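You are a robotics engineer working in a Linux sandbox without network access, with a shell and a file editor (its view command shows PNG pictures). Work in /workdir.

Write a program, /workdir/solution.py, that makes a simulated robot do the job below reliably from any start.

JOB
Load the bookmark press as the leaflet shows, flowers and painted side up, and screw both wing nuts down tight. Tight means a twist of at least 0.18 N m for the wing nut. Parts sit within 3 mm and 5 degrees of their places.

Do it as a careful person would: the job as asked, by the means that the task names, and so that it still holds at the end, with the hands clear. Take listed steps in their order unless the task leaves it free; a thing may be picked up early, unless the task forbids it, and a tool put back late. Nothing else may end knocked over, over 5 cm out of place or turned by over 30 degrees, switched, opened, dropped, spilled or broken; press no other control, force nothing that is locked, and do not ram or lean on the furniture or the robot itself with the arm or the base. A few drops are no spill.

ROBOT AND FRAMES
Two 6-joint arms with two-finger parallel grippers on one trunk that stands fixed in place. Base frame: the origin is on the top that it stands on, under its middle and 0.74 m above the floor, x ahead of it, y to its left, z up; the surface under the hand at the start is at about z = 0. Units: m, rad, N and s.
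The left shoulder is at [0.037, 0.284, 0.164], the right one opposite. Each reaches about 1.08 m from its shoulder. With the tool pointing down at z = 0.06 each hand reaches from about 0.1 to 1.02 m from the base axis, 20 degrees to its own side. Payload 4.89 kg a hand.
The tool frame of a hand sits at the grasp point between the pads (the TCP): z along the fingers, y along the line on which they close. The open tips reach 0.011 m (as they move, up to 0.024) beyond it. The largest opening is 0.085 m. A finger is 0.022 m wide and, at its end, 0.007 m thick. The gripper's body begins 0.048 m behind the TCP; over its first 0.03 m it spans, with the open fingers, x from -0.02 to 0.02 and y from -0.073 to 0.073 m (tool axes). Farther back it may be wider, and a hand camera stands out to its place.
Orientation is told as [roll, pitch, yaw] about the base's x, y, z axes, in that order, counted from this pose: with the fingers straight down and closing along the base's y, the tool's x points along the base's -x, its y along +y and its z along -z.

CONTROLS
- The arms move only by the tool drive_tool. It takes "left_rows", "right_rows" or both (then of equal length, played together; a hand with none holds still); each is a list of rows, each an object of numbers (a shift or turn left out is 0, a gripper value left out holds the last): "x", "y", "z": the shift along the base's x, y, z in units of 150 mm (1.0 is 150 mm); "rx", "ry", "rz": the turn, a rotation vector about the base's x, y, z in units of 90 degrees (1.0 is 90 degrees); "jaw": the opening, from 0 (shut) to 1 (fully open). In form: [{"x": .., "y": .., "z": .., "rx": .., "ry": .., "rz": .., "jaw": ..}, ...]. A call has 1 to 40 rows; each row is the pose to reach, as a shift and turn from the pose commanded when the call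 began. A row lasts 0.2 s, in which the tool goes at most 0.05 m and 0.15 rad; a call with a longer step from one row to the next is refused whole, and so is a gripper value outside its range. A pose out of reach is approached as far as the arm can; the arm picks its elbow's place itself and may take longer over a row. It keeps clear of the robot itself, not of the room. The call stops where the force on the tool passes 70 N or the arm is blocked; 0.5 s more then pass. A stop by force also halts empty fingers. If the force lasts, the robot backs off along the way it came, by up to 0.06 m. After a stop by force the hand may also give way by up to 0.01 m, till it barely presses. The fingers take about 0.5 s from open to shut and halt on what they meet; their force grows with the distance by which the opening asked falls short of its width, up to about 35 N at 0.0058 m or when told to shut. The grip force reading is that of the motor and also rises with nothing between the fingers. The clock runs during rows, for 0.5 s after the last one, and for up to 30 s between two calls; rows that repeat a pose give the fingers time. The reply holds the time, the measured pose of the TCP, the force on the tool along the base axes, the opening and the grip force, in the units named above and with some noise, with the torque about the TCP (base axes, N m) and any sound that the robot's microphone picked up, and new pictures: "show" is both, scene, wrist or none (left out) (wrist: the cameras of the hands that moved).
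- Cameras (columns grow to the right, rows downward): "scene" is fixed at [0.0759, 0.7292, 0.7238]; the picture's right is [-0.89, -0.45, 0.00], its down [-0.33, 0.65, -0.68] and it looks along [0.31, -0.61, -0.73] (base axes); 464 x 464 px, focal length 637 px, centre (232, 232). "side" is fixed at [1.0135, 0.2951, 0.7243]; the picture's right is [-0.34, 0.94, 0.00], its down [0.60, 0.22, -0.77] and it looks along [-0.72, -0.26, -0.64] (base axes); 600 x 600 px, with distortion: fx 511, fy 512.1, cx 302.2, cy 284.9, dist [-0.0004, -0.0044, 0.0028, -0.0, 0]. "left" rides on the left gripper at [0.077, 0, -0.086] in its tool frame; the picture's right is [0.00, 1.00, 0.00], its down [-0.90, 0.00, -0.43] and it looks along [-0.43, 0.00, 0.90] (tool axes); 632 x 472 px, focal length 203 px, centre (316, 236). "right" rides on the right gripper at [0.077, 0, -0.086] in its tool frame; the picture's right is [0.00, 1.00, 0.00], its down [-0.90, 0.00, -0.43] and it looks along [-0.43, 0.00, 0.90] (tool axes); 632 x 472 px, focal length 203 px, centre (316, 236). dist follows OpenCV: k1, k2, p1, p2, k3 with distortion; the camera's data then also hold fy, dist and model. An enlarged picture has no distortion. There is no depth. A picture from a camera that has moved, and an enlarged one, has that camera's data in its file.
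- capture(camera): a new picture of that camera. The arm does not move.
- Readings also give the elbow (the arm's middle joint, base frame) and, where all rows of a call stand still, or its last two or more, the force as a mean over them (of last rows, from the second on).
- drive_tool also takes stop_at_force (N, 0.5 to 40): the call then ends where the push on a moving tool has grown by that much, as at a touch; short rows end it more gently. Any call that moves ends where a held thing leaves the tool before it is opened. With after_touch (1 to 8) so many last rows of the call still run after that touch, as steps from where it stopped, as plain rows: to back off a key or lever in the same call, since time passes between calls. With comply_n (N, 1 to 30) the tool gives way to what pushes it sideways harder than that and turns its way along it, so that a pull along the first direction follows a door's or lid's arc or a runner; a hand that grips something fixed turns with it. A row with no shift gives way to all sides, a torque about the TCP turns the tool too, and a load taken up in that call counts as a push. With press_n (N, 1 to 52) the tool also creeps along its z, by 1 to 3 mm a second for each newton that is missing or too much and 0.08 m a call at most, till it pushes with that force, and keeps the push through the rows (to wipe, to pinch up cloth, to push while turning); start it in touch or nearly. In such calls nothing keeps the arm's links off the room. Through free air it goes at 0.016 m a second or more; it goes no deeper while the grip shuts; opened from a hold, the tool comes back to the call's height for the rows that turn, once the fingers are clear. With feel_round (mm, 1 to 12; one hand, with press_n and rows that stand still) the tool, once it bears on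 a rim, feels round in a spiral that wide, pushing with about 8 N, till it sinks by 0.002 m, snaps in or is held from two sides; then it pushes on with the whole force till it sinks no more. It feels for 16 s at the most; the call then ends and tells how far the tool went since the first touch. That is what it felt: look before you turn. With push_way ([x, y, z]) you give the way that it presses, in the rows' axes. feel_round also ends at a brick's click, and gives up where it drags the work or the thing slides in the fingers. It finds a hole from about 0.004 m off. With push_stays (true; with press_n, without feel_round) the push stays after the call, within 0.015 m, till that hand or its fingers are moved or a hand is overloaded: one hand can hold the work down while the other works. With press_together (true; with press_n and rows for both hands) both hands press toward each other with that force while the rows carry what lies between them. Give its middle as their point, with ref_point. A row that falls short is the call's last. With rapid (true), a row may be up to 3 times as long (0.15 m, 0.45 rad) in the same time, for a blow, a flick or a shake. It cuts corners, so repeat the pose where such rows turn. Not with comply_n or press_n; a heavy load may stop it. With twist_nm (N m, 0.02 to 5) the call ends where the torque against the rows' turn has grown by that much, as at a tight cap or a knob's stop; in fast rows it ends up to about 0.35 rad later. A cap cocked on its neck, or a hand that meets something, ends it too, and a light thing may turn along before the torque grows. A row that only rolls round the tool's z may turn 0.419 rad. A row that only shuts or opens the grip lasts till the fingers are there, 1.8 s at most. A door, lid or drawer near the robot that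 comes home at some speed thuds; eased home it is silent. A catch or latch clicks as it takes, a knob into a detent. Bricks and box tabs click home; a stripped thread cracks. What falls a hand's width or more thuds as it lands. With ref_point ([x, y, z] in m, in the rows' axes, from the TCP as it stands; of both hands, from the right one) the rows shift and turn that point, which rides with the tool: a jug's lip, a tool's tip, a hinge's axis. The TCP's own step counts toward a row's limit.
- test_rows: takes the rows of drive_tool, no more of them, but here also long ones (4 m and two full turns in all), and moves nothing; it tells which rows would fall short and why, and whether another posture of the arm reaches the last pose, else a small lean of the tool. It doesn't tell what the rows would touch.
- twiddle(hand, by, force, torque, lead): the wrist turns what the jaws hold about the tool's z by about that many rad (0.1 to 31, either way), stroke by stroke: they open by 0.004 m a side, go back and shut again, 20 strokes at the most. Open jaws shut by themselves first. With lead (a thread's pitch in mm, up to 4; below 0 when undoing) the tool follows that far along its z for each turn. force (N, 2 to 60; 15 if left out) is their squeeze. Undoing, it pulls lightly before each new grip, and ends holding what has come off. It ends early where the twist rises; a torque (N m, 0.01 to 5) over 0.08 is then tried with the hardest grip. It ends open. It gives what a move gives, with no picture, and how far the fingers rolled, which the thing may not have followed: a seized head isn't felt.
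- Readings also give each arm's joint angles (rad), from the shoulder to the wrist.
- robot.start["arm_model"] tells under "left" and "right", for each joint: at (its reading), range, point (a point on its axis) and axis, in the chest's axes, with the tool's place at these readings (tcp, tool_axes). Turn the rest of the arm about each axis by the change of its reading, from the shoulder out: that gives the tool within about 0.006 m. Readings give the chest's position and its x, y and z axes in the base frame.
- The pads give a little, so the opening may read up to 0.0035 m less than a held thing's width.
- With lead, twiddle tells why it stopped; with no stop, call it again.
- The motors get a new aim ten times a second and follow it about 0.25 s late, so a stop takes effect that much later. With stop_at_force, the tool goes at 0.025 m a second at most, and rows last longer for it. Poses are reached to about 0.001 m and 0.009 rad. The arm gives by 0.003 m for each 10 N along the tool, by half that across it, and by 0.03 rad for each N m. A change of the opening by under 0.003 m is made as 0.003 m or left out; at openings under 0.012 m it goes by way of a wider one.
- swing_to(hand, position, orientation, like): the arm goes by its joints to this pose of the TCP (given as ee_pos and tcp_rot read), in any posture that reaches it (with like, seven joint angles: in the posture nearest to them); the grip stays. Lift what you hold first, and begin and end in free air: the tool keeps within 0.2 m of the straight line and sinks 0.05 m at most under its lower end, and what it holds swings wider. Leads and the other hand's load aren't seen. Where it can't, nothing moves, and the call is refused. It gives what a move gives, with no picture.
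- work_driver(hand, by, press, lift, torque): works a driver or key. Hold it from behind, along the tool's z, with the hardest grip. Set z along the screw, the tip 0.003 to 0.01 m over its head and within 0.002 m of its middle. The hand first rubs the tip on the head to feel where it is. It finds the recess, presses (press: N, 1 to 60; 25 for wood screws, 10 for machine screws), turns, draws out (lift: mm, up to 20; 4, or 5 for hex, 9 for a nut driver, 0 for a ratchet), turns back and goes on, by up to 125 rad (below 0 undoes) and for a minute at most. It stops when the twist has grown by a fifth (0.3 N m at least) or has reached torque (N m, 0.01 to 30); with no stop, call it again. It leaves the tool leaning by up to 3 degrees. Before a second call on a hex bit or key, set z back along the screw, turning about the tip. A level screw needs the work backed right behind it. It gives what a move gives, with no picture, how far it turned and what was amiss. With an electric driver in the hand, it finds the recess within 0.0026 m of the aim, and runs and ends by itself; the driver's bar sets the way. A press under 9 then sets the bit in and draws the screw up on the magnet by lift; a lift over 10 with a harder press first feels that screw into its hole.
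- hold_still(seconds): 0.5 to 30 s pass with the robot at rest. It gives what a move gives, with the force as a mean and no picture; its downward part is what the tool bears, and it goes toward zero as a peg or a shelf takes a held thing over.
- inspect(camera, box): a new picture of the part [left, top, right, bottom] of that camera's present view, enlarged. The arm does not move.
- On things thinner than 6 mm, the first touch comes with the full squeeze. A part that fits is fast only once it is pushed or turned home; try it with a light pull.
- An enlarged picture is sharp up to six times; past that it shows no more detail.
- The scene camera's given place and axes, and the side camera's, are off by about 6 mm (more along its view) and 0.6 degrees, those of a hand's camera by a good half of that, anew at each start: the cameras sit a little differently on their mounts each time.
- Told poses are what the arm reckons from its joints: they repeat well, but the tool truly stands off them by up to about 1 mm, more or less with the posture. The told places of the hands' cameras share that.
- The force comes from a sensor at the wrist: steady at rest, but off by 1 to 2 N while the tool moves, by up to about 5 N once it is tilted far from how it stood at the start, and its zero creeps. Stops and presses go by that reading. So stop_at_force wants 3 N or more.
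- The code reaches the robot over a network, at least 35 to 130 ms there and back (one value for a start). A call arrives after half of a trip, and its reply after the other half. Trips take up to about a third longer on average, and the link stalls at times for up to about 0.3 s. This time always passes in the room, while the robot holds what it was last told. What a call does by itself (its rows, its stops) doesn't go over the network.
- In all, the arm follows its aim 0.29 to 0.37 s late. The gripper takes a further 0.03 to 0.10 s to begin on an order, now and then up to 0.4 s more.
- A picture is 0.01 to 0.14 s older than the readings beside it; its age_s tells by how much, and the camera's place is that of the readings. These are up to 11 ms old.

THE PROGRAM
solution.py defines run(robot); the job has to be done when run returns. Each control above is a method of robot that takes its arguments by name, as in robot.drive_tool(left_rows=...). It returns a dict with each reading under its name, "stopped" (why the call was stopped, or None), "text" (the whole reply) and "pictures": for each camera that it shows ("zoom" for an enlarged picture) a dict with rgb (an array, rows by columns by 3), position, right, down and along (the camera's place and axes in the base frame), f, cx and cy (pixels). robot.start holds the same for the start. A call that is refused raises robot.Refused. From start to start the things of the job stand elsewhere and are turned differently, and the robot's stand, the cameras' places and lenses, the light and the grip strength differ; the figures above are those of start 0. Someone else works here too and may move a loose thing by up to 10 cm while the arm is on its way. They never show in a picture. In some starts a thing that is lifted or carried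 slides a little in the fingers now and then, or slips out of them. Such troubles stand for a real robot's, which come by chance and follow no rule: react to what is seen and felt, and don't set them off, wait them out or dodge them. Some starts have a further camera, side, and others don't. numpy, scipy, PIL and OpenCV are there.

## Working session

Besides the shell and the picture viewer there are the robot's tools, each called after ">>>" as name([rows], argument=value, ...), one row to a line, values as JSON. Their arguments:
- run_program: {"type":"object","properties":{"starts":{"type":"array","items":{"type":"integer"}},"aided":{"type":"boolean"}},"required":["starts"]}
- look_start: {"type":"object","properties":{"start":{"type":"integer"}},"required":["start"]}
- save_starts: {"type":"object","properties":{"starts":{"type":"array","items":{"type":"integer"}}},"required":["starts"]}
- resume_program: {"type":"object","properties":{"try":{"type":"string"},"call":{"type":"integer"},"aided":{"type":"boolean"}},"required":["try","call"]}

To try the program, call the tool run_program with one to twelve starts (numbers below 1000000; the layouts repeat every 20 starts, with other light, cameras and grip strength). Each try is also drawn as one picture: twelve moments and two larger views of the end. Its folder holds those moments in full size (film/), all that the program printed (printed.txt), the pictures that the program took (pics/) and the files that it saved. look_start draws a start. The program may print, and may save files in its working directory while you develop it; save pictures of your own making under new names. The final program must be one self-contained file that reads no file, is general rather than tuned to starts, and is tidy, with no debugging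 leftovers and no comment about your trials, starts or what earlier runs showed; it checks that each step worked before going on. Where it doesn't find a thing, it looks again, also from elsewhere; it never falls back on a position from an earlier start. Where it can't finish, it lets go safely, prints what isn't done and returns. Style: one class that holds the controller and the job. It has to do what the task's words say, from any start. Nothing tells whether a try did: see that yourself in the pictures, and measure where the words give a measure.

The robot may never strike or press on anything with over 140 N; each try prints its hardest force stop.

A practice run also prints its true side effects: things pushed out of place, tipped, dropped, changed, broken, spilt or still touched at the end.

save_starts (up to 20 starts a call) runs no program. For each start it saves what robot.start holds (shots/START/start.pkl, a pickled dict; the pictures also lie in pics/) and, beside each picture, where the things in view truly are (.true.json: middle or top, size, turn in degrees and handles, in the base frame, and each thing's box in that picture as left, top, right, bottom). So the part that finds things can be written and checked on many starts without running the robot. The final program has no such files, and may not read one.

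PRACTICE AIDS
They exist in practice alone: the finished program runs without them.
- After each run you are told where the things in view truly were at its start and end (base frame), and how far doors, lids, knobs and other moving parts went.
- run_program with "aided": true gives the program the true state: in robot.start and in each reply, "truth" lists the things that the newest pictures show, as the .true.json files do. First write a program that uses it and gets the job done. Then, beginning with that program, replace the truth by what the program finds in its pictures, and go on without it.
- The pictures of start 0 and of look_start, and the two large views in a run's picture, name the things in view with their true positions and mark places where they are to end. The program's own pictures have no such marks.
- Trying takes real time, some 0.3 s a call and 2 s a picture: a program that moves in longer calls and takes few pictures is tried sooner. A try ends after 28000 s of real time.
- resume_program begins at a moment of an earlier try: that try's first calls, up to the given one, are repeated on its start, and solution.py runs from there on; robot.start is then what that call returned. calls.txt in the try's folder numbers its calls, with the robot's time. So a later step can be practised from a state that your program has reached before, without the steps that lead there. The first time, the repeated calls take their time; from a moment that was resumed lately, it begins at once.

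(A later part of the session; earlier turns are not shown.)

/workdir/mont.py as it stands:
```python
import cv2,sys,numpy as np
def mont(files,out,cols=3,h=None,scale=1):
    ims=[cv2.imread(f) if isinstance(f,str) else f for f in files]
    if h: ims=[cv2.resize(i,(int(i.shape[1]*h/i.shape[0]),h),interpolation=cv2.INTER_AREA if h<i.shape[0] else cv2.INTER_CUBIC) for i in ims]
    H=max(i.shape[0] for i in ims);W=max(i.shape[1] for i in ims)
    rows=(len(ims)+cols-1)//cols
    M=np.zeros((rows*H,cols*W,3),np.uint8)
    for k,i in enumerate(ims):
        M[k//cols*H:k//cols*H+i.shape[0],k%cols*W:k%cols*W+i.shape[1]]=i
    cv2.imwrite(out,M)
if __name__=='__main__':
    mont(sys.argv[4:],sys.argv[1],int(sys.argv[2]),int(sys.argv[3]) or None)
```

```bash
cd /workdir && sed -n 420,860p solution.py
```

```text
        self.shapes.update({"press": press_shape(THICKNESS["base"]), "rest board": rest_board_shape()})
        self.nut = nut_shape()
        self.mount = {hand: inv(self.pose(hand)) @ told_pose(robot.start["pictures"][hand]) for hand in SIDE}
        self.wood = {}            # the table's colour in each camera
        self.leaflet = None       # the middle of its foot
        self.stand = []           # the solid that the leaflet and its stand fill
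        self.middle = -0.12       # y of the table's middle; till it is measured, the wall is taken to be near
        self.press = None
        self.places = {}          # kind: where the loose sheets of that kind were seen
        self.boards = {}          # hand: the pose of the rest board on its side
        self.stack = ["base"]
        self.nuts = []            # the ends of the press (-1, 1) whose bolts bear a nut
        self.tight = set()
        self.active = "left"
        self.free_rails = []      # poses on the rails that sheets have been taken from
        self.load = {}            # hand: its part's widths, pose in the tool's frame and resting places
        self.misses = []          # the tool's poses in the grips on a nut that have failed in a row
        self.decoys = []          # places where the part in work seemed to lie, but did not
        self.last_place = None    # where the part in work was last seen, put or lost
        self.vain_searches = 0    # searches for a sheet that have failed in a row

    # ------------------------------------------------------------ readings and the arms' geometry

    def call(self, control, **arguments):
        try:
            reply = getattr(self.robot, control)(**arguments)
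        except self.robot.Refused as refusal:
            raise RuntimeError(f"{control} was refused: {refusal}") from refusal
        if "left_ee_pos" in reply:
            self.now = reply
        return reply

    def pose(self, hand):
        turn = Rotation.from_euler("xyz", self.now[hand + "_tcp_rot"]).as_matrix()
        return frame(self.now[hand + "_ee_pos"], turn @ DOWN)

    def opening(self, hand):
        return float(np.clip(self.now[hand + "_grip_width"], 0, 0.085))

    def stack_top(self):
        return sum(THICKNESS[kind] for kind in self.stack)

    def forward(self, hand, angles):
        """The tool's pose and each joint's point and axis at these angles."""
        arm, link = self.arms[hand], frame(self.now["chest position"], np.transpose(self.now["chest axes"]))
        points, axes = [], []
        for point, axis, angle in zip(np.array(arm["point"]), np.array(arm["axis"]), angles - arm["at"]):
            points.append(apply(link, point))
            axes.append(link[:3, :3] @ axis)
            turn = rot(axis * angle)
            link = link @ frame(point - turn @ point, turn)
        return link @ frame(arm["tcp"], np.transpose(arm["tool_axes"])), np.array(points), np.array(axes)

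    def joints_for(self, hand, angles, goal):
        """The angles near these that put the tool at the goal, or None."""
        low, high = np.transpose(self.arms[hand]["range"])
        for _ in range(20):
            tool, points, axes = self.forward(hand, angles)
            miss = np.r_[goal[:3, 3] - tool[:3, 3], unrot(goal[:3, :3] @ tool[:3, :3].T)]
            if norm(miss) < 1e-3:
                return angles if np.all((angles > low + 0.02) & (angles < high - 0.02) | (low == high)) else None
            jacobian = np.vstack([np.cross(axes, tool[:3, 3] - points).T, axes.T])
            change = jacobian.T @ np.linalg.solve(jacobian @ jacobian.T + 1e-5 * np.eye(6), miss)
            angles = angles + change * min(1, 0.3 / np.abs(change).max())
        return None

    def clearance(self, hand, angles, opening):
        """The least room between the arm, as a set of balls, and the table, the room, the leaflet and the press."""
        tool, points, _ = self.forward(hand, angles)
        half = opening / 2
        fingers = [[0, s * (half + 0.005), z, r] for s in (-1, 1) for z, r in ((0.005, 0.009), (-0.02, 0.013))]
        body = [[0, s * y, z, 0.02] for s in (-1, 1) for y, z in ((half + 0.008, -0.045), (half / 2 + 0.032, -0.07))]
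        wrist = [[0, 0, z, 0.038] for z in (-0.095, -0.125, -0.16, -0.2)] + [[0, 0, -0.242, 0.058]]
        camera = [[0.072, 0, -0.1, 0.03]]
        balls = np.array(fingers + body + wrist + camera)
        centres = np.r_[apply(tool, balls[:, :3]), np.linspace(points[3], points[4], 5), points[5:6]]
        radii = np.r_[balls[:, 3], [0.06] * 6]
        x, y, z = centres.T
        wall = np.maximum(WALL_CORNER[0] - x, WALL_CORNER[1] + self.middle - y) - 1.25 * radii
        gaps = [(z - radii)[len(fingers):] - RAIL_TOP, 0.72 - np.abs(y) - radii, wall]
        gaps += [(centres @ solid[:, :3].T + solid[:, 3]).max(1) - radii for solid in self.stand]
        if self.press is not None:
            solid = solids_at(prism(box(-0.1, 0.1, -0.035, 0.035), 0, self.stack_top() + 0.012), self.press)[0]
            gaps.append(((centres @ solid[:, :3].T + solid[:, 3]).max(1) - radii)[len(fingers):])
        return np.concatenate(gaps).min()

    # ------------------------------------------------------------ moving

    def route(self, hand, goals, opening=None, step=0.04):
        """Row poses through the goals that keep within the joints' ranges and off the room, or None."""
        opening = self.opening(hand) if opening is None else opening
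        for long_way in (False, True):
            angles, path = np.array(self.now[hand + "_joint angles"]), [self.pose(hand)]
            least = min(0, self.clearance(hand, angles, opening) - 0.001)
            for goal in goals:
                high = min(path[-1][2, 3], goal[2, 3]) > TRAVEL_Z - 0.015
                legs = between(path[-1], goal, step, long_way and high and gap(path[-1], goal)[1] > 0.3)
                long_way = long_way and len(legs) < 22
                path += legs
            for pose in path[1:]:
                angles = self.joints_for(hand, angles, pose)
                if angles is None or self.clearance(hand, angles, opening) < least:
                    break
            else:
                return path[1:]
        return None

    @staticmethod
    def rows(start, path):
        rows, last = [], np.zeros(3)
        for pose in path:
            turn = unrot(pose[:3, :3] @ start[:3, :3].T)
            last = turn if norm(turn - last) < np.pi else turn * (1 - 2 * np.pi / norm(turn))
            move = np.r_[(pose[:3, 3] - start[:3, 3]) / 0.15, last / (np.pi / 2)]
            rows.append(dict(zip(("x", "y", "z", "rx", "ry", "rz"), move.tolist())))
        return rows

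    def from_base(self, place):
        """The level vector from the nearer arm's base to a place."""
        return min(((place - arm["point"][0]) * [1, 1, 0] for arm in self.arms.values()), key=norm)

    def plan(self, hand, goal, *further, opening=None):
        """A path over the things on the table to the goal, from which the further poses can be reached, or None."""
        def thinned(poses, count):
            return poses[::-1][::len(poses) // count + 1][::-1]

        start, outward = self.pose(hand), self.from_base(goal[:3, 3])
        rise, above = (shifted(pose, UP * max(0, TRAVEL_Z - pose[2, 3])) for pose in (start, goal))
        hub = tool_at([0.36, 0.18 * SIDE[hand], 0.25])
        margin = [shifted(pose, -0.005 * outward / norm(outward)) for pose in (above, goal)]
        for goals in ([rise, above, goal], [rise, hub, above, goal]):
            path = self.route(hand, goals + list(further), opening)
            if path:
                end = 1 + next(i for i, pose in enumerate(path) if max(gap(pose, goal)) < 1e-6)
                rows = self.rows(start, thinned(path[:end], 26) + margin + thinned(path[end:], 12))
                if not any("short" in key for key in self.call("test_rows", **{hand + "_rows": rows})):
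                    return path[:end]
        return None

    def follow(self, hand, path, **options):
        """Drive along a path; True if the call was stopped."""
        start, path = self.pose(hand), path + path[-1:]
        for i in range(0, len(path), 40):
            if self.call("drive_tool", **{hand + "_rows": self.rows(start, path[i:i + 40])}, **options)["stopped"]:
                return True
            start = path[i:i + 40][-1]
        distance, angle = gap(self.pose(hand), path[-1])
        if distance > 0.008 or angle > 0.05:
            raise RuntimeError(f"the {hand} hand fell short of its goal")
        return False

    def go(self, hand, path):
        if path is None:
            raise RuntimeError(f"the {hand} hand has no clear way")
        if self.follow(hand, path):
            raise RuntimeError(self.now["stopped"])

    def travel(self, hand, goal):
        self.go(hand, self.plan(hand, goal))

    def travel_near(self, hand, goal):
        """Travel to a pose that need not be met exactly: if it is barred, to one farther in or ahead."""
        shifts = ([x, -y * SIDE[hand], 0] for y in (0, 0.04, 0.08, 0.12) for x in (0, 0.04))
        self.go(hand, next(filter(None, (self.plan(hand, shifted(goal, shift)) for shift in shifts)), None))

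    def move(self, hand, goal):
        self.go(hand, self.route(hand, [goal]))

    def rise(self, hand, height):
        self.move(hand, shifted(self.pose(hand), UP * max(0, height - self.pose(hand)[2, 3])))

    def settle(self, hand, goal):
        """Move, then take out what the joints' play leaves over."""
        for _ in range(4):
            self.move(hand, goal)
            distance, angle = gap(self.pose(hand), goal)
            if distance < 0.0003 and angle < 0.003:
                break

    def lower(self, hand, goal, gently=0.008, force=3):
        """Go straight to the goal, slowly at the end; True if a touch ended it."""
        start = self.pose(hand)
        near = shifted(goal, (start - goal)[:3, 3] * gently / max(gap(start, goal)[0], gently))
        return self.follow(hand, between(start, near, 0.004) + between(near, goal, 0.001), stop_at_force=force)

    def turn(self, hand, angle, pace, sink=0.0, **options):
        """Turn the hand about the vertical; True if the call was stopped."""
        steps = np.linspace(0, 1, int(abs(angle) / pace) + 2)[1:]
        rows = [{"rz": float(angle * t / (np.pi / 2)), "z": float(-sink * t / 0.15)} for t in steps]
        return bool(self.call("drive_tool", **{hand + "_rows": rows}, **options)["stopped"])

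    def ease_off(self, hand):
        """Give way to the force on the hand, upward and then sideways, so that it does not spring when it opens."""
        for ways in (UP, 1 - UP):
            give = ways * self.now[hand + "_ft_force"] * ARM_GIVE
            if norm(give) > 0.0008:
                self.call("drive_tool", **{hand + "_rows": [dict(zip("xyz", (give / 0.15).tolist()))] * 2})

    def grip(self, hand, opening):
        self.call("drive_tool", **{hand + "_rows": [{"jaw": opening / 0.085}] * 2})
        return self.opening(hand)

    def park(self, hand, tucked=False):
        """Raise the hand out of the way; tucked in, the arm also leaves room for the other hand round its base."""
        side = SIDE[hand]
        rest = tool_at([0.13, 0.15 * side, 0.64], -70 * DEG * side) if tucked else tool_at([0.38, 0.33 * side, 0.45])
        if self.pose(hand)[2, 3] < rest[2, 3] - 0.01:
            self.travel_near(hand, rest)

    def choose(self, hand, place=(0, 0)):
        """Give this hand the table, for work at this place."""
        self.park(OTHER[hand], place[0] < 0.3 and place[1] * SIDE[hand] < -0.1)
        self.active = hand
        return hand

    def hands_for(self, place):
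        return sorted(SIDE, key=lambda hand: -SIDE[hand] * place[1] - 0.1 * (hand == self.active))

    def take_hold(self, hand, part, widths, rests):
        """Shut the fingers slowly on a part whose width is in this range, and lift it. Returns its pose in the hand."""
        held = inv(self.pose(hand)) @ part
        openings = np.arange(max(0, widths[0] - 0.003), self.opening(hand) - 0.003, 0.0034)
        self.call("drive_tool", **{hand + "_rows": [{"jaw": float(opening / 0.085)} for opening in openings[::-1]]})
        self.load[hand] = {"widths": widths, "held": held, "rests": rests}
        self.check_grip(hand)
        self.rise(hand, TRAVEL_Z)
        self.check_grip(hand)
        return held

    def holds(self, hand):
        """Whether the fingers squeeze, at an opening that fits their part."""
        least, most = self.load[hand]["widths"] if hand in self.load else (0, 0)
        return least < self.opening(hand) < most and self.now[hand + "_grasp_force"] > 4

    def check_grip(self, hand):
        if not self.holds(hand):
            raise RuntimeError(f"the {hand} hand does not hold its part")

    def release(self, hand):
        """Open the fingers clear of the part, and note where it is left."""
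        self.last_place = apply(self.pose(hand), self.load.pop(hand)["held"][:3, 3])
        self.grip(hand, float(np.clip(self.opening(hand) + 0.014, 0.042, 0.085)))

    def put_back(self, hand):
        """Lower the held part onto the first of its resting places that the hand can reach."""
        for rest, turn in itertools.product(self.load[hand]["rests"], (0, np.pi)):
            tool = rest @ level(0, 0, 0, turn) @ inv(self.load[hand]["held"])
            path = self.plan(hand, shifted(tool, 0.035 * UP), tool)
            if path:
                self.go(hand, path)
                self.lower(hand, tool, 0.02)
                return
        self.lower(hand, shifted(self.pose(hand), UP * (0.02 - self.pose(hand)[2, 3])))

    def let_go(self, hand):
        """Put down what the hand still holds, open and rise."""
        with contextlib.suppress(*MISHAPS):
            if self.holds(hand):
                self.put_back(hand)
        if hand in self.load:
            self.release(hand)
        elif self.opening(hand) < 0.04:
            self.ease_off(hand)
            self.grip(hand, 0.042)
        self.rise(hand, TRAVEL_Z)

    def persist(self, tries, step, *arguments):
        """Do a step; after a mishap, free the hands and do it anew."""
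        for left in reversed(range(tries)):
            try:
                return step(*arguments)
            except MISHAPS:
                for hand in SIDE:
                    with contextlib.suppress(*MISHAPS):
                        self.let_go(hand)
                if not left:
                    raise

    # ------------------------------------------------------------ looking

    def view(self, hand, picture):
        image, centre = picture["rgb"].astype(np.float32), np.array([picture["cx"], picture["cy"]]) - 0.5
        f = picture["f"]
        if picture.get("dist") is not None:
            lens, ideal = (np.array([[f, 0, centre[0]], [0, fy, centre[1]], [0, 0, 1]]) for fy in (picture["fy"], f))
            image = cv2.undistort(image, lens, np.array(picture["dist"], float), None, ideal)
        gripper = solids_at(gripper_shape(self.opening(hand)), self.pose(hand))
        return {"hand": hand, "image": cv2.GaussianBlur(image, (0, 0), 0.6), "f": f, "centre": centre,
                "camera": self.pose(hand) @ self.mount[hand], "solids": gripper + self.stand}

    def look(self, hand):
        return self.view(hand, self.call("capture", camera=hand)["pictures"][hand])

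    def magnify(self, view, point, size):
        """An enlarged picture of about this size (m) round a point."""
        whole = np.array(view["image"].shape[1::-1])
        pixels = np.ptp(project(view, point + size / 2 * np.r_[np.eye(3), -np.eye(3)]), axis=0).max()
        half = whole / 2 * np.clip(pixels / whole[1], 1 / 6, 0.9)
        middle = np.clip(project(view, point), half + 1, whole - half - 1)
        reply = self.call("inspect", camera=view["hand"], box=np.r_[middle - half, middle + half].astype(int).tolist())
        zoom = self.view(view["hand"], reply["pictures"]["zoom"])
        return dict(zoom, image=cv2.GaussianBlur(zoom["image"], (0, 0), 0.8), solids=view["solids"])

    def survey(self, hand, stations):
        self.choose(hand)
        self.grip(hand, 0.085)
        views = []
        for x, y, z, yaw in stations:
            self.travel_near(hand, tool_at([x, y * SIDE[hand], z], yaw * DEG * SIDE[hand]))
            views.append(self.look(hand))
        return views

    def tints(self, view, points):
        """The colours at those of the points that are in sight."""
        seen = points[in_sight(view, points)]
        if not len(seen):
            return np.zeros((0, 2))
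        return chroma(sample(view["image"], project(view, seen)[None])[0]) - self.wood.get(view["hand"], 0)

    def coloured(self, view, kind, points):
        tints, tolerance = self.tints(view, points), 0.035 + 0.12 * norm(TINT[kind]) + 0.06 * (kind == "base")
        return len(tints) > len(points) / 4 and norm(np.median(tints, 0) - TINT[kind]) < tolerance

    def find_slabs(self, views, kind, guesses, radius, freedom):
        """(pose, support) of the sheets of this kind, or the press, near the guessed poses; the clearest first."""
        shape, face, found = self.shapes[kind], self.stack[-1] if kind == "press" else kind, []
        border = grid(np.linspace(-0.088, 0.088, 23), (-0.022, 0.022))
        for view in views:
            matches = (pose for pose in search(view, shape, guesses, radius, 0.002)
                       if self.coloured(view, face, apply(pose, border)))
            for match in itertools.islice(matches, 6):
                result = fit([view], shape, match, freedom, 0.004)
                found.append(fit(views, shape, result[0], freedom, 0.004) if views[1:] and result[1] > 0.35 else result)
        return distinct([(pose, support) for pose, support in found if support > (0.4 if kind == "press" else 0.46)])

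    def any_way_round(self, views, kind, middle, radius, freedom, slope=0.0, bank=0.0):
        lean = frame(axes=rot([0, slope, 0]) @ rot([bank, 0, 0]))
        guesses = [level(*middle, yaw * DEG) @ lean for yaw in range(-87, 91, 3)]
        return self.find_slabs(views, kind, guesses, radius, freedom)

    def may_lie(self, sheet):
        """Whether a sheet or the press would be clear of the table and of the leaflet, which has pictures of them."""
        return room(apply(sheet, grid((-0.088, 0, 0.088), (-0.021, 0.021))), [TABLE, *self.stand]) > 0

    def look_twice(self, place):
        """Yield two views of a place, from either side of it."""
        hand = self.choose(self.hands_for(place)[0])
        self.grip(hand, 0.085)
        y = np.clip(place[1], -0.4, 0.4)
        x = np.clip(place[0], np.interp(abs(y), (0.15, 0.3), (0.29, 0.35)), self.leaflet[0, 3] - 0.06)
        for yaw in sorted((-55 * DEG, 55 * DEG), key=lambda yaw: abs(yaw - lean_and_yaw(self.pose(hand))[1])):
            self.travel_near(hand, tool_at([x, y, 0.17], yaw))
            yield self.look(hand)

    def find_on_rails(self, hand, views, depth_errors):
        """(kind, pose) of the sheets on this hand's side, for a camera that may be off by these lengths."""
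        sightings, sheets = [], []
        for view, kind, error in itertools.product(views, sorted(set(ORDER)), depth_errors):
            middle = 0.34, 0.3 * SIDE[hand], RAIL_TOP + THICKNESS[kind] + error
            sightings += [(kind, *match) for match in self.any_way_round([view], kind, middle, 0.24, STEADY)]
        for kind, pose, support in sorted(sightings, key=lambda sighting: -sighting[2]):
            if support > 0.55 and self.may_lie(pose) and all(gap(pose, old)[0] > 0.05 for _, old in sheets):
                sheets.append((kind, pose))
        return sheets

    def calibrate(self, hand, views, sheets):
        """Find how the camera sits, such that its views agree on where the sheets lie. Returns those seen often."""
        marks = []
        for view, (index, (kind, pose)) in itertools.product(views, enumerate(sheets)):
            guesses = [pose @ level(0, 0, 0, yaw * DEG) for yaw in (0, -1.5, 1.5)]
            for seen, _ in self.find_slabs([view], kind, guesses, 0.02, STEADY)[:1]:
                points, tangents = outline(self.shapes[kind], seen, view["camera"][:3, 3])
                shown = in_sight(view, points)
                offset, strength, way, _ = edge_offsets(view, points[shown], tangents[shown], 0.0004)
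                marks.append((view["camera"], index, apply(inv(seen), points[shown]),
                              apply(inv(view["camera"]), points[shown] + way * offset[:, None]),
                              way @ view["camera"][:3, :3] * strength[:, None]))
        if len(marks) < 6:
            raise RuntimeError(f"the {hand} camera shows too few sheets to be calibrated")

        def unpack(values):
            return frame(values[:3], rot(values[3:6])), [
                level(pose[0, 3] + x, pose[1, 3] + y, RAIL_TOP + THICKNESS[kind], heading(pose) + yaw)
                for (kind, pose), (x, y, yaw) in zip(sheets, values[6:].reshape(-1, 3))]

        def misses(values):
            error, poses = unpack(values)
            return 1000 * np.concatenate([np.sum((apply(inv(camera @ error) @ poses[index], points) - seen) * way, 1)
                                          for camera, index, points, seen, way in marks] + [0.05 * values])

        result = least_squares(misses, np.zeros(6 + 3 * len(sheets)), loss="cauchy", f_scale=0.4, x_scale=0.001)
        if np.median(np.abs(result.fun)) > 0.35:
            raise RuntimeError(f"the {hand} camera's views do not agree")
        error, poses = unpack(result.x)
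        self.mount[hand] = self.mount[hand] @ error
        for view in views:
            view["camera"] = view["camera"] @ error
        counts = np.bincount([mark[1] for mark in marks], minlength=len(sheets))
        return [(kind, pose) for (kind, _), pose, count in zip(sheets, poses, counts) if count > 2]

    def find_leaflet(self, views):
        """The foot of the leaflet: a long strip of paper with bare wood before and beside it."""
        cell, paper, count = 0.004, 0, 1e-3
        for view in views:
            image, valid, points = top_view(view, np.array([0.5, 0, 0]), 0.45, cell)
            tints = chroma(image) - self.wood[view["hand"]]
            paper, count = paper + valid * (tints @ TINT["leaflet"] > 0.5 * norm(TINT["leaflet"]) ** 2), count + valid
        pattern = np.zeros((125, 12), np.float32)
        pattern[10:115, :6], pattern[:, 6:], pattern[10:115, 6:] = -1, -1, 1
        match = cv2.filter2D((paper / count - 0.5).astype(np.float32), -1, pattern, borderType=cv2.BORDER_CONSTANT)
        match[np.abs(points[..., 0] - 0.5) > 0.13] = 0
        if match.max() < 0.15 * pattern.size:
            raise RuntimeError("the leaflet was not found")
        x, y, _ = points.reshape(-1, 3)[match.argmax()]
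        self.leaflet = level(x - cell, y, 0)
        wedge = prism(np.array([[0, 0], [0.2, 0], [0.2, 0.27], [0.155, 0.27]]), -0.22, 0.22)
        self.stand = solids_at(wedge, self.leaflet @ frame(axes=rot([np.pi / 2, 0, 0])))
        for view in views:
            view["solids"] = view["solids"] + self.stand

    def take_stock(self):
        """Look the table over: the leaflet, the sheets, the cameras' mounts and the press."""
        surveys = {hand: self.survey(hand, OVERVIEW + CLOSE_VIEWS) for hand in SIDE}
        overviews = [view for views in surveys.values() for view in views[:len(OVERVIEW)]]
        self.wood, self.places = {}, {kind: [] for kind in ORDER}
        for hand, views in surveys.items():
            table = grid(np.arange(0.14, 0.46, 0.01), SIDE[hand] * np.arange(-0.1, 0.45, 0.01))
            self.wood[hand] = np.median(np.vstack([self.tints(view, table) for view in views[:len(OVERVIEW)]]), 0)
        if self.leaflet is None:
            self.find_leaflet(overviews)
        for hand, views in surveys.items():
            self.calibrate(hand, views, self.find_on_rails(hand, views[1:4:2], (-0.01, 0, 0.01)))
            sheets = self.calibrate(hand, views, self.find_on_rails(hand, views[:2] + views[4:6], (0,)))
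            guesses = [pose @ level(0, y, -pose[2, 3]) for _, pose in sheets for y in (-0.084, 0, 0.084)]
            self.boards[hand] = max((fit(views, self.shapes["rest board"], guess, FLAT) for guess in guesses),
                                    key=lambda result: result[1])[0]
            for kind, pose in sheets:
                self.places[kind].append(pose)
        self.middle = np.mean([board[1, 3] for board in self.boards.values()])
        self.see_press(overviews[::len(OVERVIEW)])
        self.recheck_press(self.active)
```

```bash
cd /workdir && python3 faces.py f70.png 070_start800:0.323,0.046,16 070_start801:0.303,0.061,67 070_start802:0.371,0.033,-76 070_start803:0.355,0.049,-46 070_start804:0.368,0.089,-56 070_start805:0.293,0.06,-23 070_start806:0.325,-0.05,-53 070_start807:0.319,-0.042,-73 070_start808:0.26,-0.127,24 070_start809:0.268,-0.067,-5
```

```text
(no output)
```

View /workdir/f70.png

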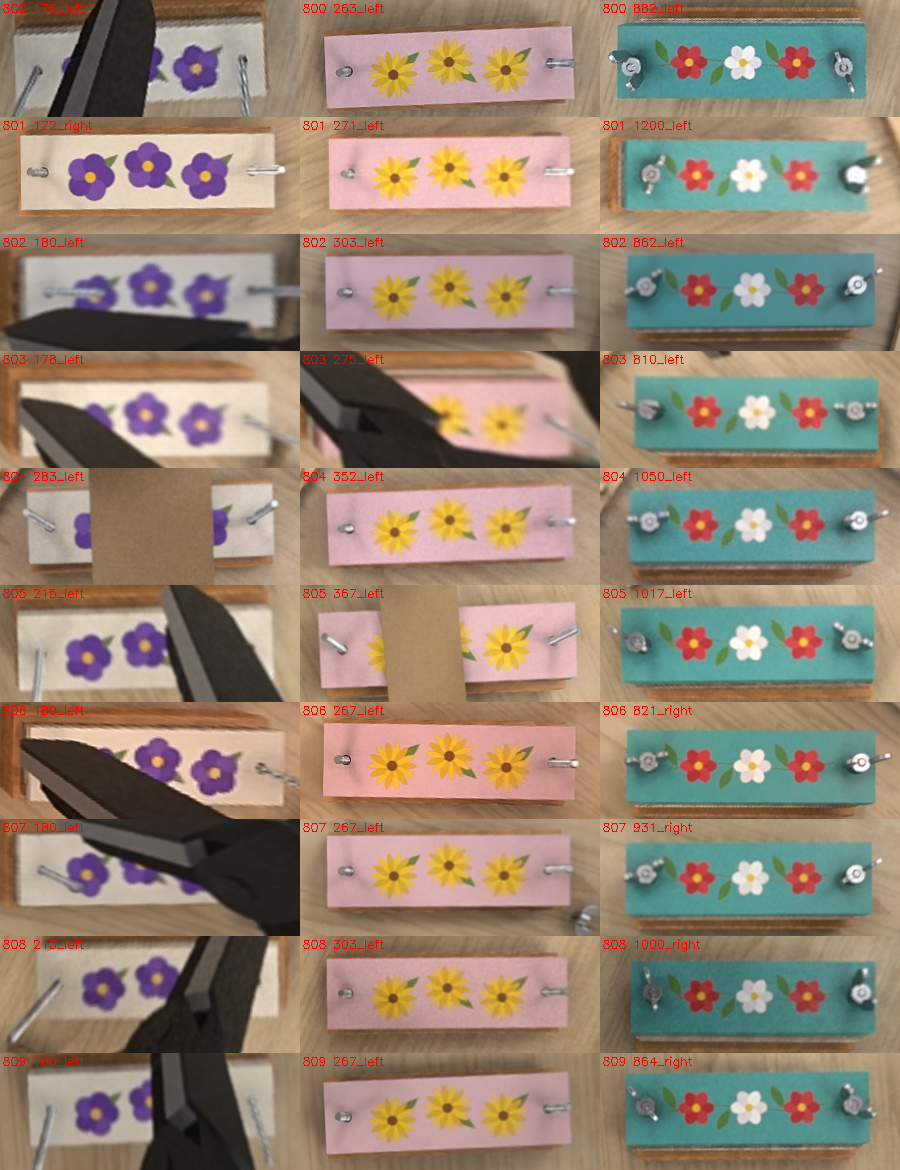

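```bash
cd /workdir && sed -n 860,1250p solution.py
```

```text
        self.recheck_press(self.active)
        if self.press is None:
            raise RuntimeError("the press was not found")

    def press_or_middle(self):
        return level(0.32, self.middle, 0) if self.press is None else self.press

    def see_press(self, views):
        """Find the press, about where it was or farther off, if the views show it."""
        place, yaw = self.press_or_middle()[:2, 3], heading(self.press_or_middle())
        found = [match for radius in (0.012, 0.06, 0.2)
                 for match in self.any_way_round(views, "press", (*place, self.stack_top()), radius, FLAT)
                 if self.may_lie(match[0])]
        for pose, _ in distinct(found)[:1]:
            self.press = level(*pose[:2, 3], 0, yaw + wrap(2 * (heading(pose) - yaw)) / 2)

    def see_board(self, views, place):
        """Find the rest board at this place anew, as it may have shifted."""
        shape = self.shapes["rest board"]
        for hand, board in self.boards.items():
            if np.abs(apply(inv(board), place)).max() < 0.17:
                guesses = [board @ level(0, 0, 0, yaw * DEG) for yaw in range(-8, 9, 2)]
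                starts = [board, *itertools.islice(search(views[0], shape, guesses, 0.03, 0.002), 3)]
                pose, support = max((fit(views, shape, start, FLAT) for start in starts), key=lambda result: result[1])
                self.boards[hand] = pose if support > 0.4 else board

    def bolt(self, end):
        return apply(self.press, [end * BOLT_X, 0, BOLT_TOP])

    def see_bolt(self, view, end):
        """The top of a bolt, from an enlarged picture; None if it is not where the press's pose puts it."""
        shape, guess = bolt_shape(min(0.02, BOLT_TOP - self.stack_top() - 0.002)), frame(self.bolt(end))
        zoom = self.magnify(view, guess[:3, 3] - 0.005 * UP, 0.04)
        starts = [guess, *itertools.islice(search(zoom, shape, [guess], 0.003, 0.0003), 2)]
        pose, support = max((fit([zoom], shape, start, (0.003, 0.003) + (1e-5,) * 4, 0.001) for start in starts),
                            key=lambda result: result[1])
        return pose[:3, 3] if support > 0.42 else None

    def sight_bolts(self, hand, station, ends, see_load, heights):
        """Go to station(), which follows the press, and find the tops of these bolts from there.

        Where they do not show, the press is looked for anew, from these heights above the station in turn.
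        Returns the tops and what see_load(view) makes of the held part.
        """
        for height in heights:
            path = self.plan(hand, shifted(station(), UP * height))
            if path is None:
                continue
            self.go(hand, path)
            view = self.look(hand)
            held = see_load(view)
            tops = [None if height else self.see_bolt(view, end) for end in ends]
            if all(top is not None for top in tops):
                return tops, held
            self.see_press([view])
        self.recheck_press(hand)
        raise RuntimeError("the bolts are not in sight")

    def recheck_press(self, hand):
        """Put down what the hand holds and look for the press with nothing in the camera's way."""
        self.let_go(hand)
        self.see_press(list(self.look_twice(self.press_or_middle()[:3, 3])))

    # ------------------------------------------------------------ the sheets

    def levelled(self, views, kind, sheet, support):
        """The sheet's pose, made exactly level if it seems to lie flat on the table, a rest board or the rails."""
        heights = apply(sheet, grid((-0.095, 0.095), (-0.028, 0.028)))[:, 2]
        tops = np.array([0, BOARD_TOP, RAIL_TOP]) + THICKNESS[kind]
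        top = tops[np.abs(tops - heights.min()).argmin()]
        if np.abs(heights - top).max() < 0.012:
            flat, flat_support = fit(views, self.shapes[kind], level(*sheet[:2, 3], top, heading(sheet)), FLAT, 0.003)
            if flat_support > support - 0.1 or np.abs(heights - top).max() < 0.0025:
                return flat
        return sheet

    def top_side(self, views, kind, sheet):
        """The sheet's pose with the flowers' side, if any, as its top; None if no view shows a side of such a sheet."""
        sides = sorted((sheet, turned_over(kind, sheet)), key=tilt)
        for side, other in (sides, sides[::-1]):
            face = apply(side, grid(np.linspace(-0.055, 0.055, 23), (-0.008, 0.008)))
            tints = [self.tints(view, face) for view in views if apply(inv(side), view["camera"][:3, 3])[2] > 0.01]
            spreads = [norm(seen - TINT[kind], axis=1) for seen in tints if len(seen) > 20]
            if kind == "card" and any(np.mean(spread < 0.06) > 0.7 for spread in spreads):
                return sides[0]
            if kind != "card" and spreads:
                return side if any(np.mean(spread > 0.3) > 0.2 for spread in spreads) else other
        return None

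    def sharpened(self, views, kind, sheet, support):
        """Better a faint sighting by trying it nearer, farther and banked, which its long edges hardly tell apart."""
        eye, best = np.mean([view["camera"][:3, 3] for view in views], 0), (sheet, support)
        for _ in range(3 if support < 0.62 else 0):
            starts = [shifted(best[0], nearer * (eye - best[0][:3, 3])) @ frame(axes=rot([bank * DEG, 0, 0]))
                      for nearer in (-0.1, -0.05, 0, 0.05, 0.1) for bank in (-8, 0, 8)]
            better = max((fit(views, self.shapes[kind], start, LOOSE, 0.004) for start in starts), key=lambda f: f[1])
            if better[1] < best[1] + 0.01:
                break
            best = better
        return best if best[1] > support + 0.04 and self.may_lie(best[0]) else (sheet, support)

    def trust(self, pose):
        """What a sighting counts for, given how often a part has seemed to lie there in vain."""
        return 0.8 ** sum(norm(pose[:3, 3] - decoy) < 0.025 for decoy in self.decoys)

    def spot_sheet(self, views, kind, place):
        """(pose, support) of the sheet of this kind that is nearest to a place, however it lies."""
        def possible(pose, support):
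            afloat = room(apply(pose, self.shapes[kind]["edges"][:, 0]), [TABLE, *self.things()])
            face = self.top_side(views, kind, pose) if afloat < 0.012 else None
            return face is not None and (support > 0.56 or tilt(face) < 65 * DEG)

        def distance(pose):
            return norm(pose[:2, 3] - place[:2])

        found = []
        for z, slope, bank in LIES:
            matches = self.any_way_round(views, kind, (*place[:2], z), 0.16, LOOSE, slope * DEG, bank * DEG)
            matches = [self.sharpened(views, kind, *match) for match in matches if self.may_lie(match[0])]
            found = distinct(found + [match for match in matches if possible(*match)])
            if any(support * self.trust(pose) > 0.62 and distance(pose) < 0.05 for pose, support in found):
                break
        found.sort(key=lambda match: distance(match[0]) - 0.3 * match[1] * self.trust(match[0]))
        for pose, support in found:
            sheet = self.top_side(views, kind, self.levelled(views, kind, pose, support))
            if sheet is not None:
                return sheet, support * self.trust(pose)
        return None, 0

    def find_sheet(self, kind):
        """The pose of the sheet in work, looked for where it was last and then all over the table.

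        After each search in vain, the next one looks from other places.
        """
        around, sightings = [np.array([0.35, self.middle + y, 0]) for y in (0, 0.3, -0.3)], []
        aside = rot(UP * 2.4 * self.vain_searches) @ [0.06 * (self.vain_searches > 0), 0, 0]
        for place in aside + (around if self.last_place is None else [self.last_place] + around):
            sightings.append(self.spot_sheet(list(self.look_twice(place)), kind, place))
            if sightings[-1][1] > 0.45:
                break
        sheet, _ = max(sightings, key=lambda sighting: sighting[1])
        if sheet is None:
            self.vain_searches += 1
            raise RuntimeError(f"the {kind} was not found")
        self.last_place, self.vain_searches = sheet[:3, 3], 0
        return sheet

    def things(self):
        """The solids of the press, the rest boards and the sheets that still lie on them."""
        things = [(self.shapes["press"], shifted(self.press, UP * self.stack_top()))]
        things += [(self.shapes["rest board"], pose) for pose in self.boards.values()]
        things += [(self.shapes[kind], pose) for kind, poses in self.places.items() for pose in poses]
        return [solid for thing in things for solid in solids_at(*thing)]

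    def clutter(self):
        return [TABLE, *self.stand, *self.things()]

    def pinches(self, kind, sheet):
        """Yield the pinches on a sheet's long edges that the hand has room for, those in its middle first.

        Each is the tool's pose in the sheet's frame, with the open tips level with its top, and the width to grip.
        """
        solids, bank = self.clutter(), np.arcsin(sheet[2, 1])
        slants = (0, bank) if 0.1 < abs(bank) < 0.55 else (0,)
        for along, slant, turn in itertools.product((0.008, 0.028, 0.055, 0.08), slants, (0, np.pi)):
            width = SHEET_WIDTH * np.cos(slant) + THICKNESS[kind] * abs(np.sin(slant))
            tool = frame([along * np.cos(turn), 0, -THICKNESS[kind] / 2], rot([-slant, 0, 0]) @ rot(UP * turn) @ DOWN)
            edges = apply(inv(tool), grid([0], (-SHEET_WIDTH / 2, SHEET_WIDTH / 2)))
            tool = tool @ frame([0, 0, edges[:, 2].max() - finger_reach(width + SLACK)])
            if all(room(apply(sheet @ tool, gripper_points(width + SLACK) + depth * UP), solids) > -0.0005
                   for depth in (0.002, -0.015, -0.03, -0.045)):
                yield tool, width

    def strokes(self, kind, sheet):
        """(tool's pose, shift) of the free strokes that would move a sheet: to a pinch, or else into the open.

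        A sheet that lies flat is drawn along by its face; one that leans is pushed by an end or its upper edge.
        """
        solids, lean, strokes = self.stand + self.things(), np.sign(sheet[2, 1]) * (abs(sheet[2, 1]) > 0.1), []
        face = apply(sheet, grid(np.linspace(-0.092, 0.092, 13), np.linspace(-0.025, 0.025, 5)))
        edges = (0, 180) if abs(sheet[2, 1]) > 0.72 else (0, 180, -90 * lean)
        for angle in np.array(edges if lean else range(0, 360, 30)) * DEG:
            way, tips, yaw = rot(UP * (heading(sheet) + angle))[:, 0], sheet[:3, 3], heading(sheet) + np.pi / 2
            if lean:
                edge = [-0.095 * np.cos(angle), -0.028 * np.sin(angle) - 0.008 * lean * np.cos(angle) ** 2, 0]
                tips, yaw = apply(sheet, edge) - 0.015 * way - 0.002 * UP, heading(sheet) + angle
            tool, before = tool_at(tips + UP * finger_reach(0.012), yaw), None
            for far in np.arange(0, 0.125, 0.01):
                goal, moved = shifted(sheet, far * way), np.r_[face + UP * 0.002, apply(tool, gripper_points(0.012))]
                if room(moved + far * way, solids) < -0.001 or goal[0, 3] < min(0.21, sheet[0, 3]):
                    break
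                along = next((abs(pinch[0, 3]) for pinch, _ in self.pinches(kind, goal)), None)
                if None not in (along, before):
                    strokes.append((far + 1.5 * max(along, before), tool, (far + 0.004) * way))
                elif far > 0.015:
                    spaces = [min(room(point[None] * [1, 1, 0], solids), 0.03) for point in face[::2] + far * way]
                    strokes.append((1 - np.mean(spaces), tool, (far + 0.004) * way))
                before = along
        return [stroke[1:] for stroke in sorted(strokes, key=lambda stroke: stroke[0])]

    def draw_clear(self, kind, sheet):
        """Move a sheet that the fingers cannot get at, with the first of the strokes that a hand can make."""
        place, strokes = sheet[:3, 3], self.strokes(kind, sheet)[:35]
        for hand, (tool, shift), turn in itertools.product(self.hands_for(place), strokes, (0, np.pi)):
            tool = tool @ level(0, 0, 0, turn)
            self.choose(hand, place)
            path = self.plan(hand, shifted(tool, 0.03 * UP), tool, shifted(tool, shift), opening=0.012)
            if path:
                break
        else:
            self.decoys.append(place)
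            raise RuntimeError(f"the {kind} is out of reach")
        self.grip(hand, 0.012)
        self.go(hand, path)
        touched = self.lower(hand, shifted(tool, -0.004 * UP))
        if abs(sheet[2, 1]) > 0.1:
            self.move(hand, shifted(self.pose(hand), 0.001 * touched * UP))
            self.follow(hand, between(self.pose(hand), shifted(self.pose(hand), shift), 0.003), stop_at_force=4)
        elif touched:
            stroke = [self.pose(hand)] * 4 + between(self.pose(hand), shifted(self.pose(hand), shift), 0.003)
            self.call("drive_tool", **{hand + "_rows": self.rows(stroke[0], stroke)}, press_n=4)
        self.last_place = place + shift / 2
        self.rise(hand, TRAVEL_Z)

    def take_sheet(self, kind, sheet):
        """Pinch a sheet and lift it. Returns the hand and the sheet's pose in the tool's frame.

        The open finger tips feel whether there is room beside the sheet; if there is none, it is drawn clear.
        """
        def pinch(depth):
            return sheet @ tool @ frame(depth * UP)

        def look_again():
            views = [self.look(hand)]
            for match in self.find_slabs(views, kind, [sheet], 0.008, STEADY)[:1]:
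                return self.levelled(views, kind, *match)
            self.decoys.append(sheet[:3, 3])
            raise RuntimeError(f"the {kind} is no longer where it was")

        blocked = []
        for hand, (tool, width) in itertools.product(self.hands_for(sheet[:3, 3]), self.pinches(kind, sheet)):
            if any(abs(tool[0, 3] - along) < 0.025 for along in blocked):
                continue
            path = self.plan(self.choose(hand, sheet[:3, 3]), pinch(-0.045), pinch(0.005), opening=width + SLACK)
            if path is None:
                continue
            self.grip(hand, width + SLACK)
            self.go(hand, path)
            sheet = look_again()
            self.settle(hand, pinch(-0.035))
            self.lower(hand, pinch(THICKNESS[kind] + 0.0026))
            if (inv(pinch(0)) @ self.pose(hand))[2, 3] > 0.002 + 0.002 * (abs(pinch(0)[2, 1]) > 0.2):
                self.move(hand, self.pose(hand) @ frame(UP * (finger_reach(width + SLACK) - finger_reach(width))))
                return hand, self.take_hold(hand, sheet, (width - 0.004, width + 0.004), [*self.free_rails, sheet])
            self.move(hand, pinch(-0.045))
            blocked.append(tool[0, 3])
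        self.draw_clear(kind, sheet)
        raise RuntimeError(f"the fingers found no room beside the {kind}")

    def take_by_faces(self, kind, sheet):
        """Pinch a sheet that stands on edge, so that it can be let down onto its back. False if there is no room."""
        place, up, thickness = sheet[:3, 3], np.sign(sheet[2, 1]), THICKNESS[kind]
        opening, foot = thickness + 2 * SLACK, frame([0, -up * SHEET_WIDTH / 2, -thickness])
        rests = [rails @ level(0, 0, 0, turn) @ foot @ frame(axes=rot([up * 50 * DEG, 0, 0])) @ inv(foot)
                 for rails in self.free_rails for turn in (0, np.pi)]
        tips = sheet @ frame([0, up * 0.016, -thickness / 2], rot([up * np.pi / 2, 0, 0]))
        for hand, turn in itertools.product(self.hands_for(place), (0, np.pi)):
            tool = tips @ level(0, 0, -finger_reach(opening), turn)
            if room(apply(tool, gripper_points(opening)), self.clutter()) < 0:
                continue
            path = self.plan(self.choose(hand, place), tool @ frame(-0.035 * UP), tool, opening=opening)
            if path:
                self.grip(hand, opening)
                self.go(hand, path)
                self.lower(hand, tool, 0.02)
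                self.take_hold(hand, sheet, (0.0015, thickness + 0.003), [*rests, sheet])
                self.rise(hand, 0.18)
                return True
        return False

    def hand_over(self, giver, kind, held):
        """Pass a sheet that is held by its back to the other hand, which takes it by its face and holds it level."""
        taker, held = OTHER[giver], self.see_held_sheet(self.look(giver), kind, held)
        tips = apply(held, [np.sign(held[0, 0]) * 0.075, 0, -THICKNESS[kind] / 2])
        pinch = frame(tips, rot([0, 220 * DEG, 0])) @ frame(-finger_reach(SHEET_WIDTH) * UP)
        self.grip(taker, 0.075)
        self.rise(giver, 0.22)
        for x, yaw in itertools.product((0.32, 0.36, 0.28), np.array([90, 105, 75]) * DEG * SIDE[giver]):
            offer = tool_at([x, self.middle, 0.22], yaw, 70 * DEG)
            take, turned = offer @ pinch, tool_at(apply(offer, tips) + 0.02 * UP, yaw, 40 * DEG)
            path = self.plan(giver, offer, offer @ frame(-0.05 * UP))
            if path and self.route(taker, [take @ frame(-0.05 * UP), take, turned]):
                break
        else:
            raise RuntimeError(f"the hands cannot meet to turn the {kind} over")
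        self.go(giver, path)
        self.check_grip(giver)
        self.move(taker, take @ frame(-0.05 * UP))
        self.settle(taker, self.pose(giver) @ pinch)
        face = turned_over(kind, self.pose(giver) @ held)
        self.take_hold(taker, face, (SHEET_WIDTH - 0.004, SHEET_WIDTH + 0.004), self.free_rails)
        self.release(giver)
        self.move(giver, offer @ frame(-0.05 * UP))
        self.park(giver, tucked=True)
        self.move(self.choose(taker), turned)

    def see_held_sheet(self, view, kind, held):
        """The held sheet's pose in the tool's frame, measured anew. It is added to what blocks the view."""
        hand, shape = view["hand"], self.shapes[kind]
        self.check_grip(hand)
        tool, freedom = self.pose(hand), (0.005, 0.002, 0.003, 0.06, 0.05, 0.01)
        sheet, support = fit([view], shape, tool @ held, freedom)
        if support < 0.55:
            slides = itertools.product(np.arange(-0.03, 0.031, 0.005), (0, 0.004, -0.004), np.arange(-16, 17, 4) * DEG)
            sheet, support = max((fit([view], shape, tool @ held @ frame([x, 0, z], rot([0, pitch, 0])), freedom)
                                  for x, z, pitch in slides), key=lambda result: result[1])
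        if support < 0.45:
            raise RuntimeError(f"the {kind} is not seen in the hand")
        zooms = [self.magnify(view, apply(sheet, [end * BOLT_X, 0, 0]), 0.07) for end in (-1, 1)]
        sheet = fit([view] + zooms, shape, sheet, freedom, 0.001)[0]
        view["solids"] = view["solids"] + solids_at(shape, sheet)
        return inv(tool) @ sheet

    def slip_on(self, hand, kind, held):
        """Bring the held sheet's holes down over both bolts and let go."""
        def crosswise():
            yaw = heading(self.press) - np.copysign(np.pi / 2, heading(self.press))
            return tool_at(apply(level(*self.press[:2, 3], TRAVEL_Z, yaw), [0.03, 0, 0]), yaw)

        def tool_for(clearance):
            return shifted(self.press, UP * (BOLT_TOP + clearance + THICKNESS[kind])) @ inv(held)

        for attempt in range(4):
            heights = (0.1,) * (attempt > 1) + (0, 0, 0.1, 0, 0.18, 0)
            (rear, front), held = self.sight_bolts(hand, crosswise, (-1, 1),
                                                   lambda view: self.see_held_sheet(view, kind, held), heights)
            if abs(norm(front - rear) - 2 * BOLT_X) > 0.003:
                continue
            self.press = level(*(rear + front)[:2] / 2, 0, np.arctan2(*(front - rear)[1::-1]))
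            self.travel(hand, tool_for(0.008))
            held = self.see_held_sheet(self.look(hand), kind, held)
            self.settle(hand, tool_for(0.003))
            self.lower(hand, tool_for(-0.008), 0.011, force=4)
            self.check_grip(hand)
            if self.pose(hand)[2, 3] < tool_for(-0.0055)[2, 3]:
                tips = apply(tool_for(0), finger_corners(SHEET_WIDTH))[:, 2].min()
                self.lower(hand, tool_for(self.stack_top() + 0.0015 - min(tips, BOLT_TOP)), 0.002, force=6)
                if self.see_bolt(self.look(hand), -1) is not None:
                    self.release(hand)
                    return
        self.recheck_press(hand)
        raise RuntimeError(f"the {kind} did not go onto the bolts")

    def seated(self, kind):
        """Whether a sheet that was left at the press lies face up on the stack, with the bolts through it."""
        if self.last_place is None or norm(self.last_place[:2] - self.press[:2, 3]) > 0.05:
            return False
        hand = self.choose(self.active)
        self.travel(hand, tool_at(apply(self.press, [0.04, 0, 0.15]), heading(self.press)))
        view, top = self.look(hand), shifted(self.press, UP * (self.stack_top() + THICKNESS[kind]))
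        corners = [grid(x * np.linspace(0.06, 0.088, 8), (y * 0.019, y * 0.023)) for x in (-1, 1) for y in (-1, 1)]
        face = self.top_side([view], kind, top)
        return (face is not None and face[2, 2] > 0 and all(self.coloured(view, kind, apply(top, c)) for c in corners)
                and all(self.see_bolt(view, end) is not None for end in (-1, 1)))

    def lay(self, kind):
        """Bring the next sheet onto the stack. One that is not held as it should be is put back on the rails first."""
        if not self.seated(kind):
            sheet = self.find_sheet(kind)
            if abs(sheet[2, 1]) > 0.87 and self.take_by_faces(kind, sheet):
                raise RuntimeError(f"the {kind} has to be laid flat")
            hand, held = self.take_sheet(kind, min(sheet, turned_over(kind, sheet), key=tilt))
            if abs(held[0, 3]) > 0.03 or abs(held[2, 1]) > 0.08:
                raise RuntimeError(f"the {kind} has to be taken anew, squarely and in its middle")
            if sheet[2, 2] < 0:
                self.hand_over(hand, kind, held)
                raise RuntimeError(f"the {kind} has to be taken anew, face up")
            self.slip_on(hand, kind, held)
            if not self.seated(kind):
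                raise RuntimeError(f"the {kind} does not lie on the stack")
        self.stack.append(kind)
        self.decoys = []
        self.shapes["press"] = press_shape(self.stack_top())

    # ------------------------------------------------------------ the nuts

    def steel_spots(self, views):
        """Places of small grey things on the table and on the press, the likeliest first."""
        found = []
        for on_press in (False, True):
            middle, grey, count = np.array([0.35, self.middle, 0.01 + on_press * self.stack_top()]), 0, 1e-3
```

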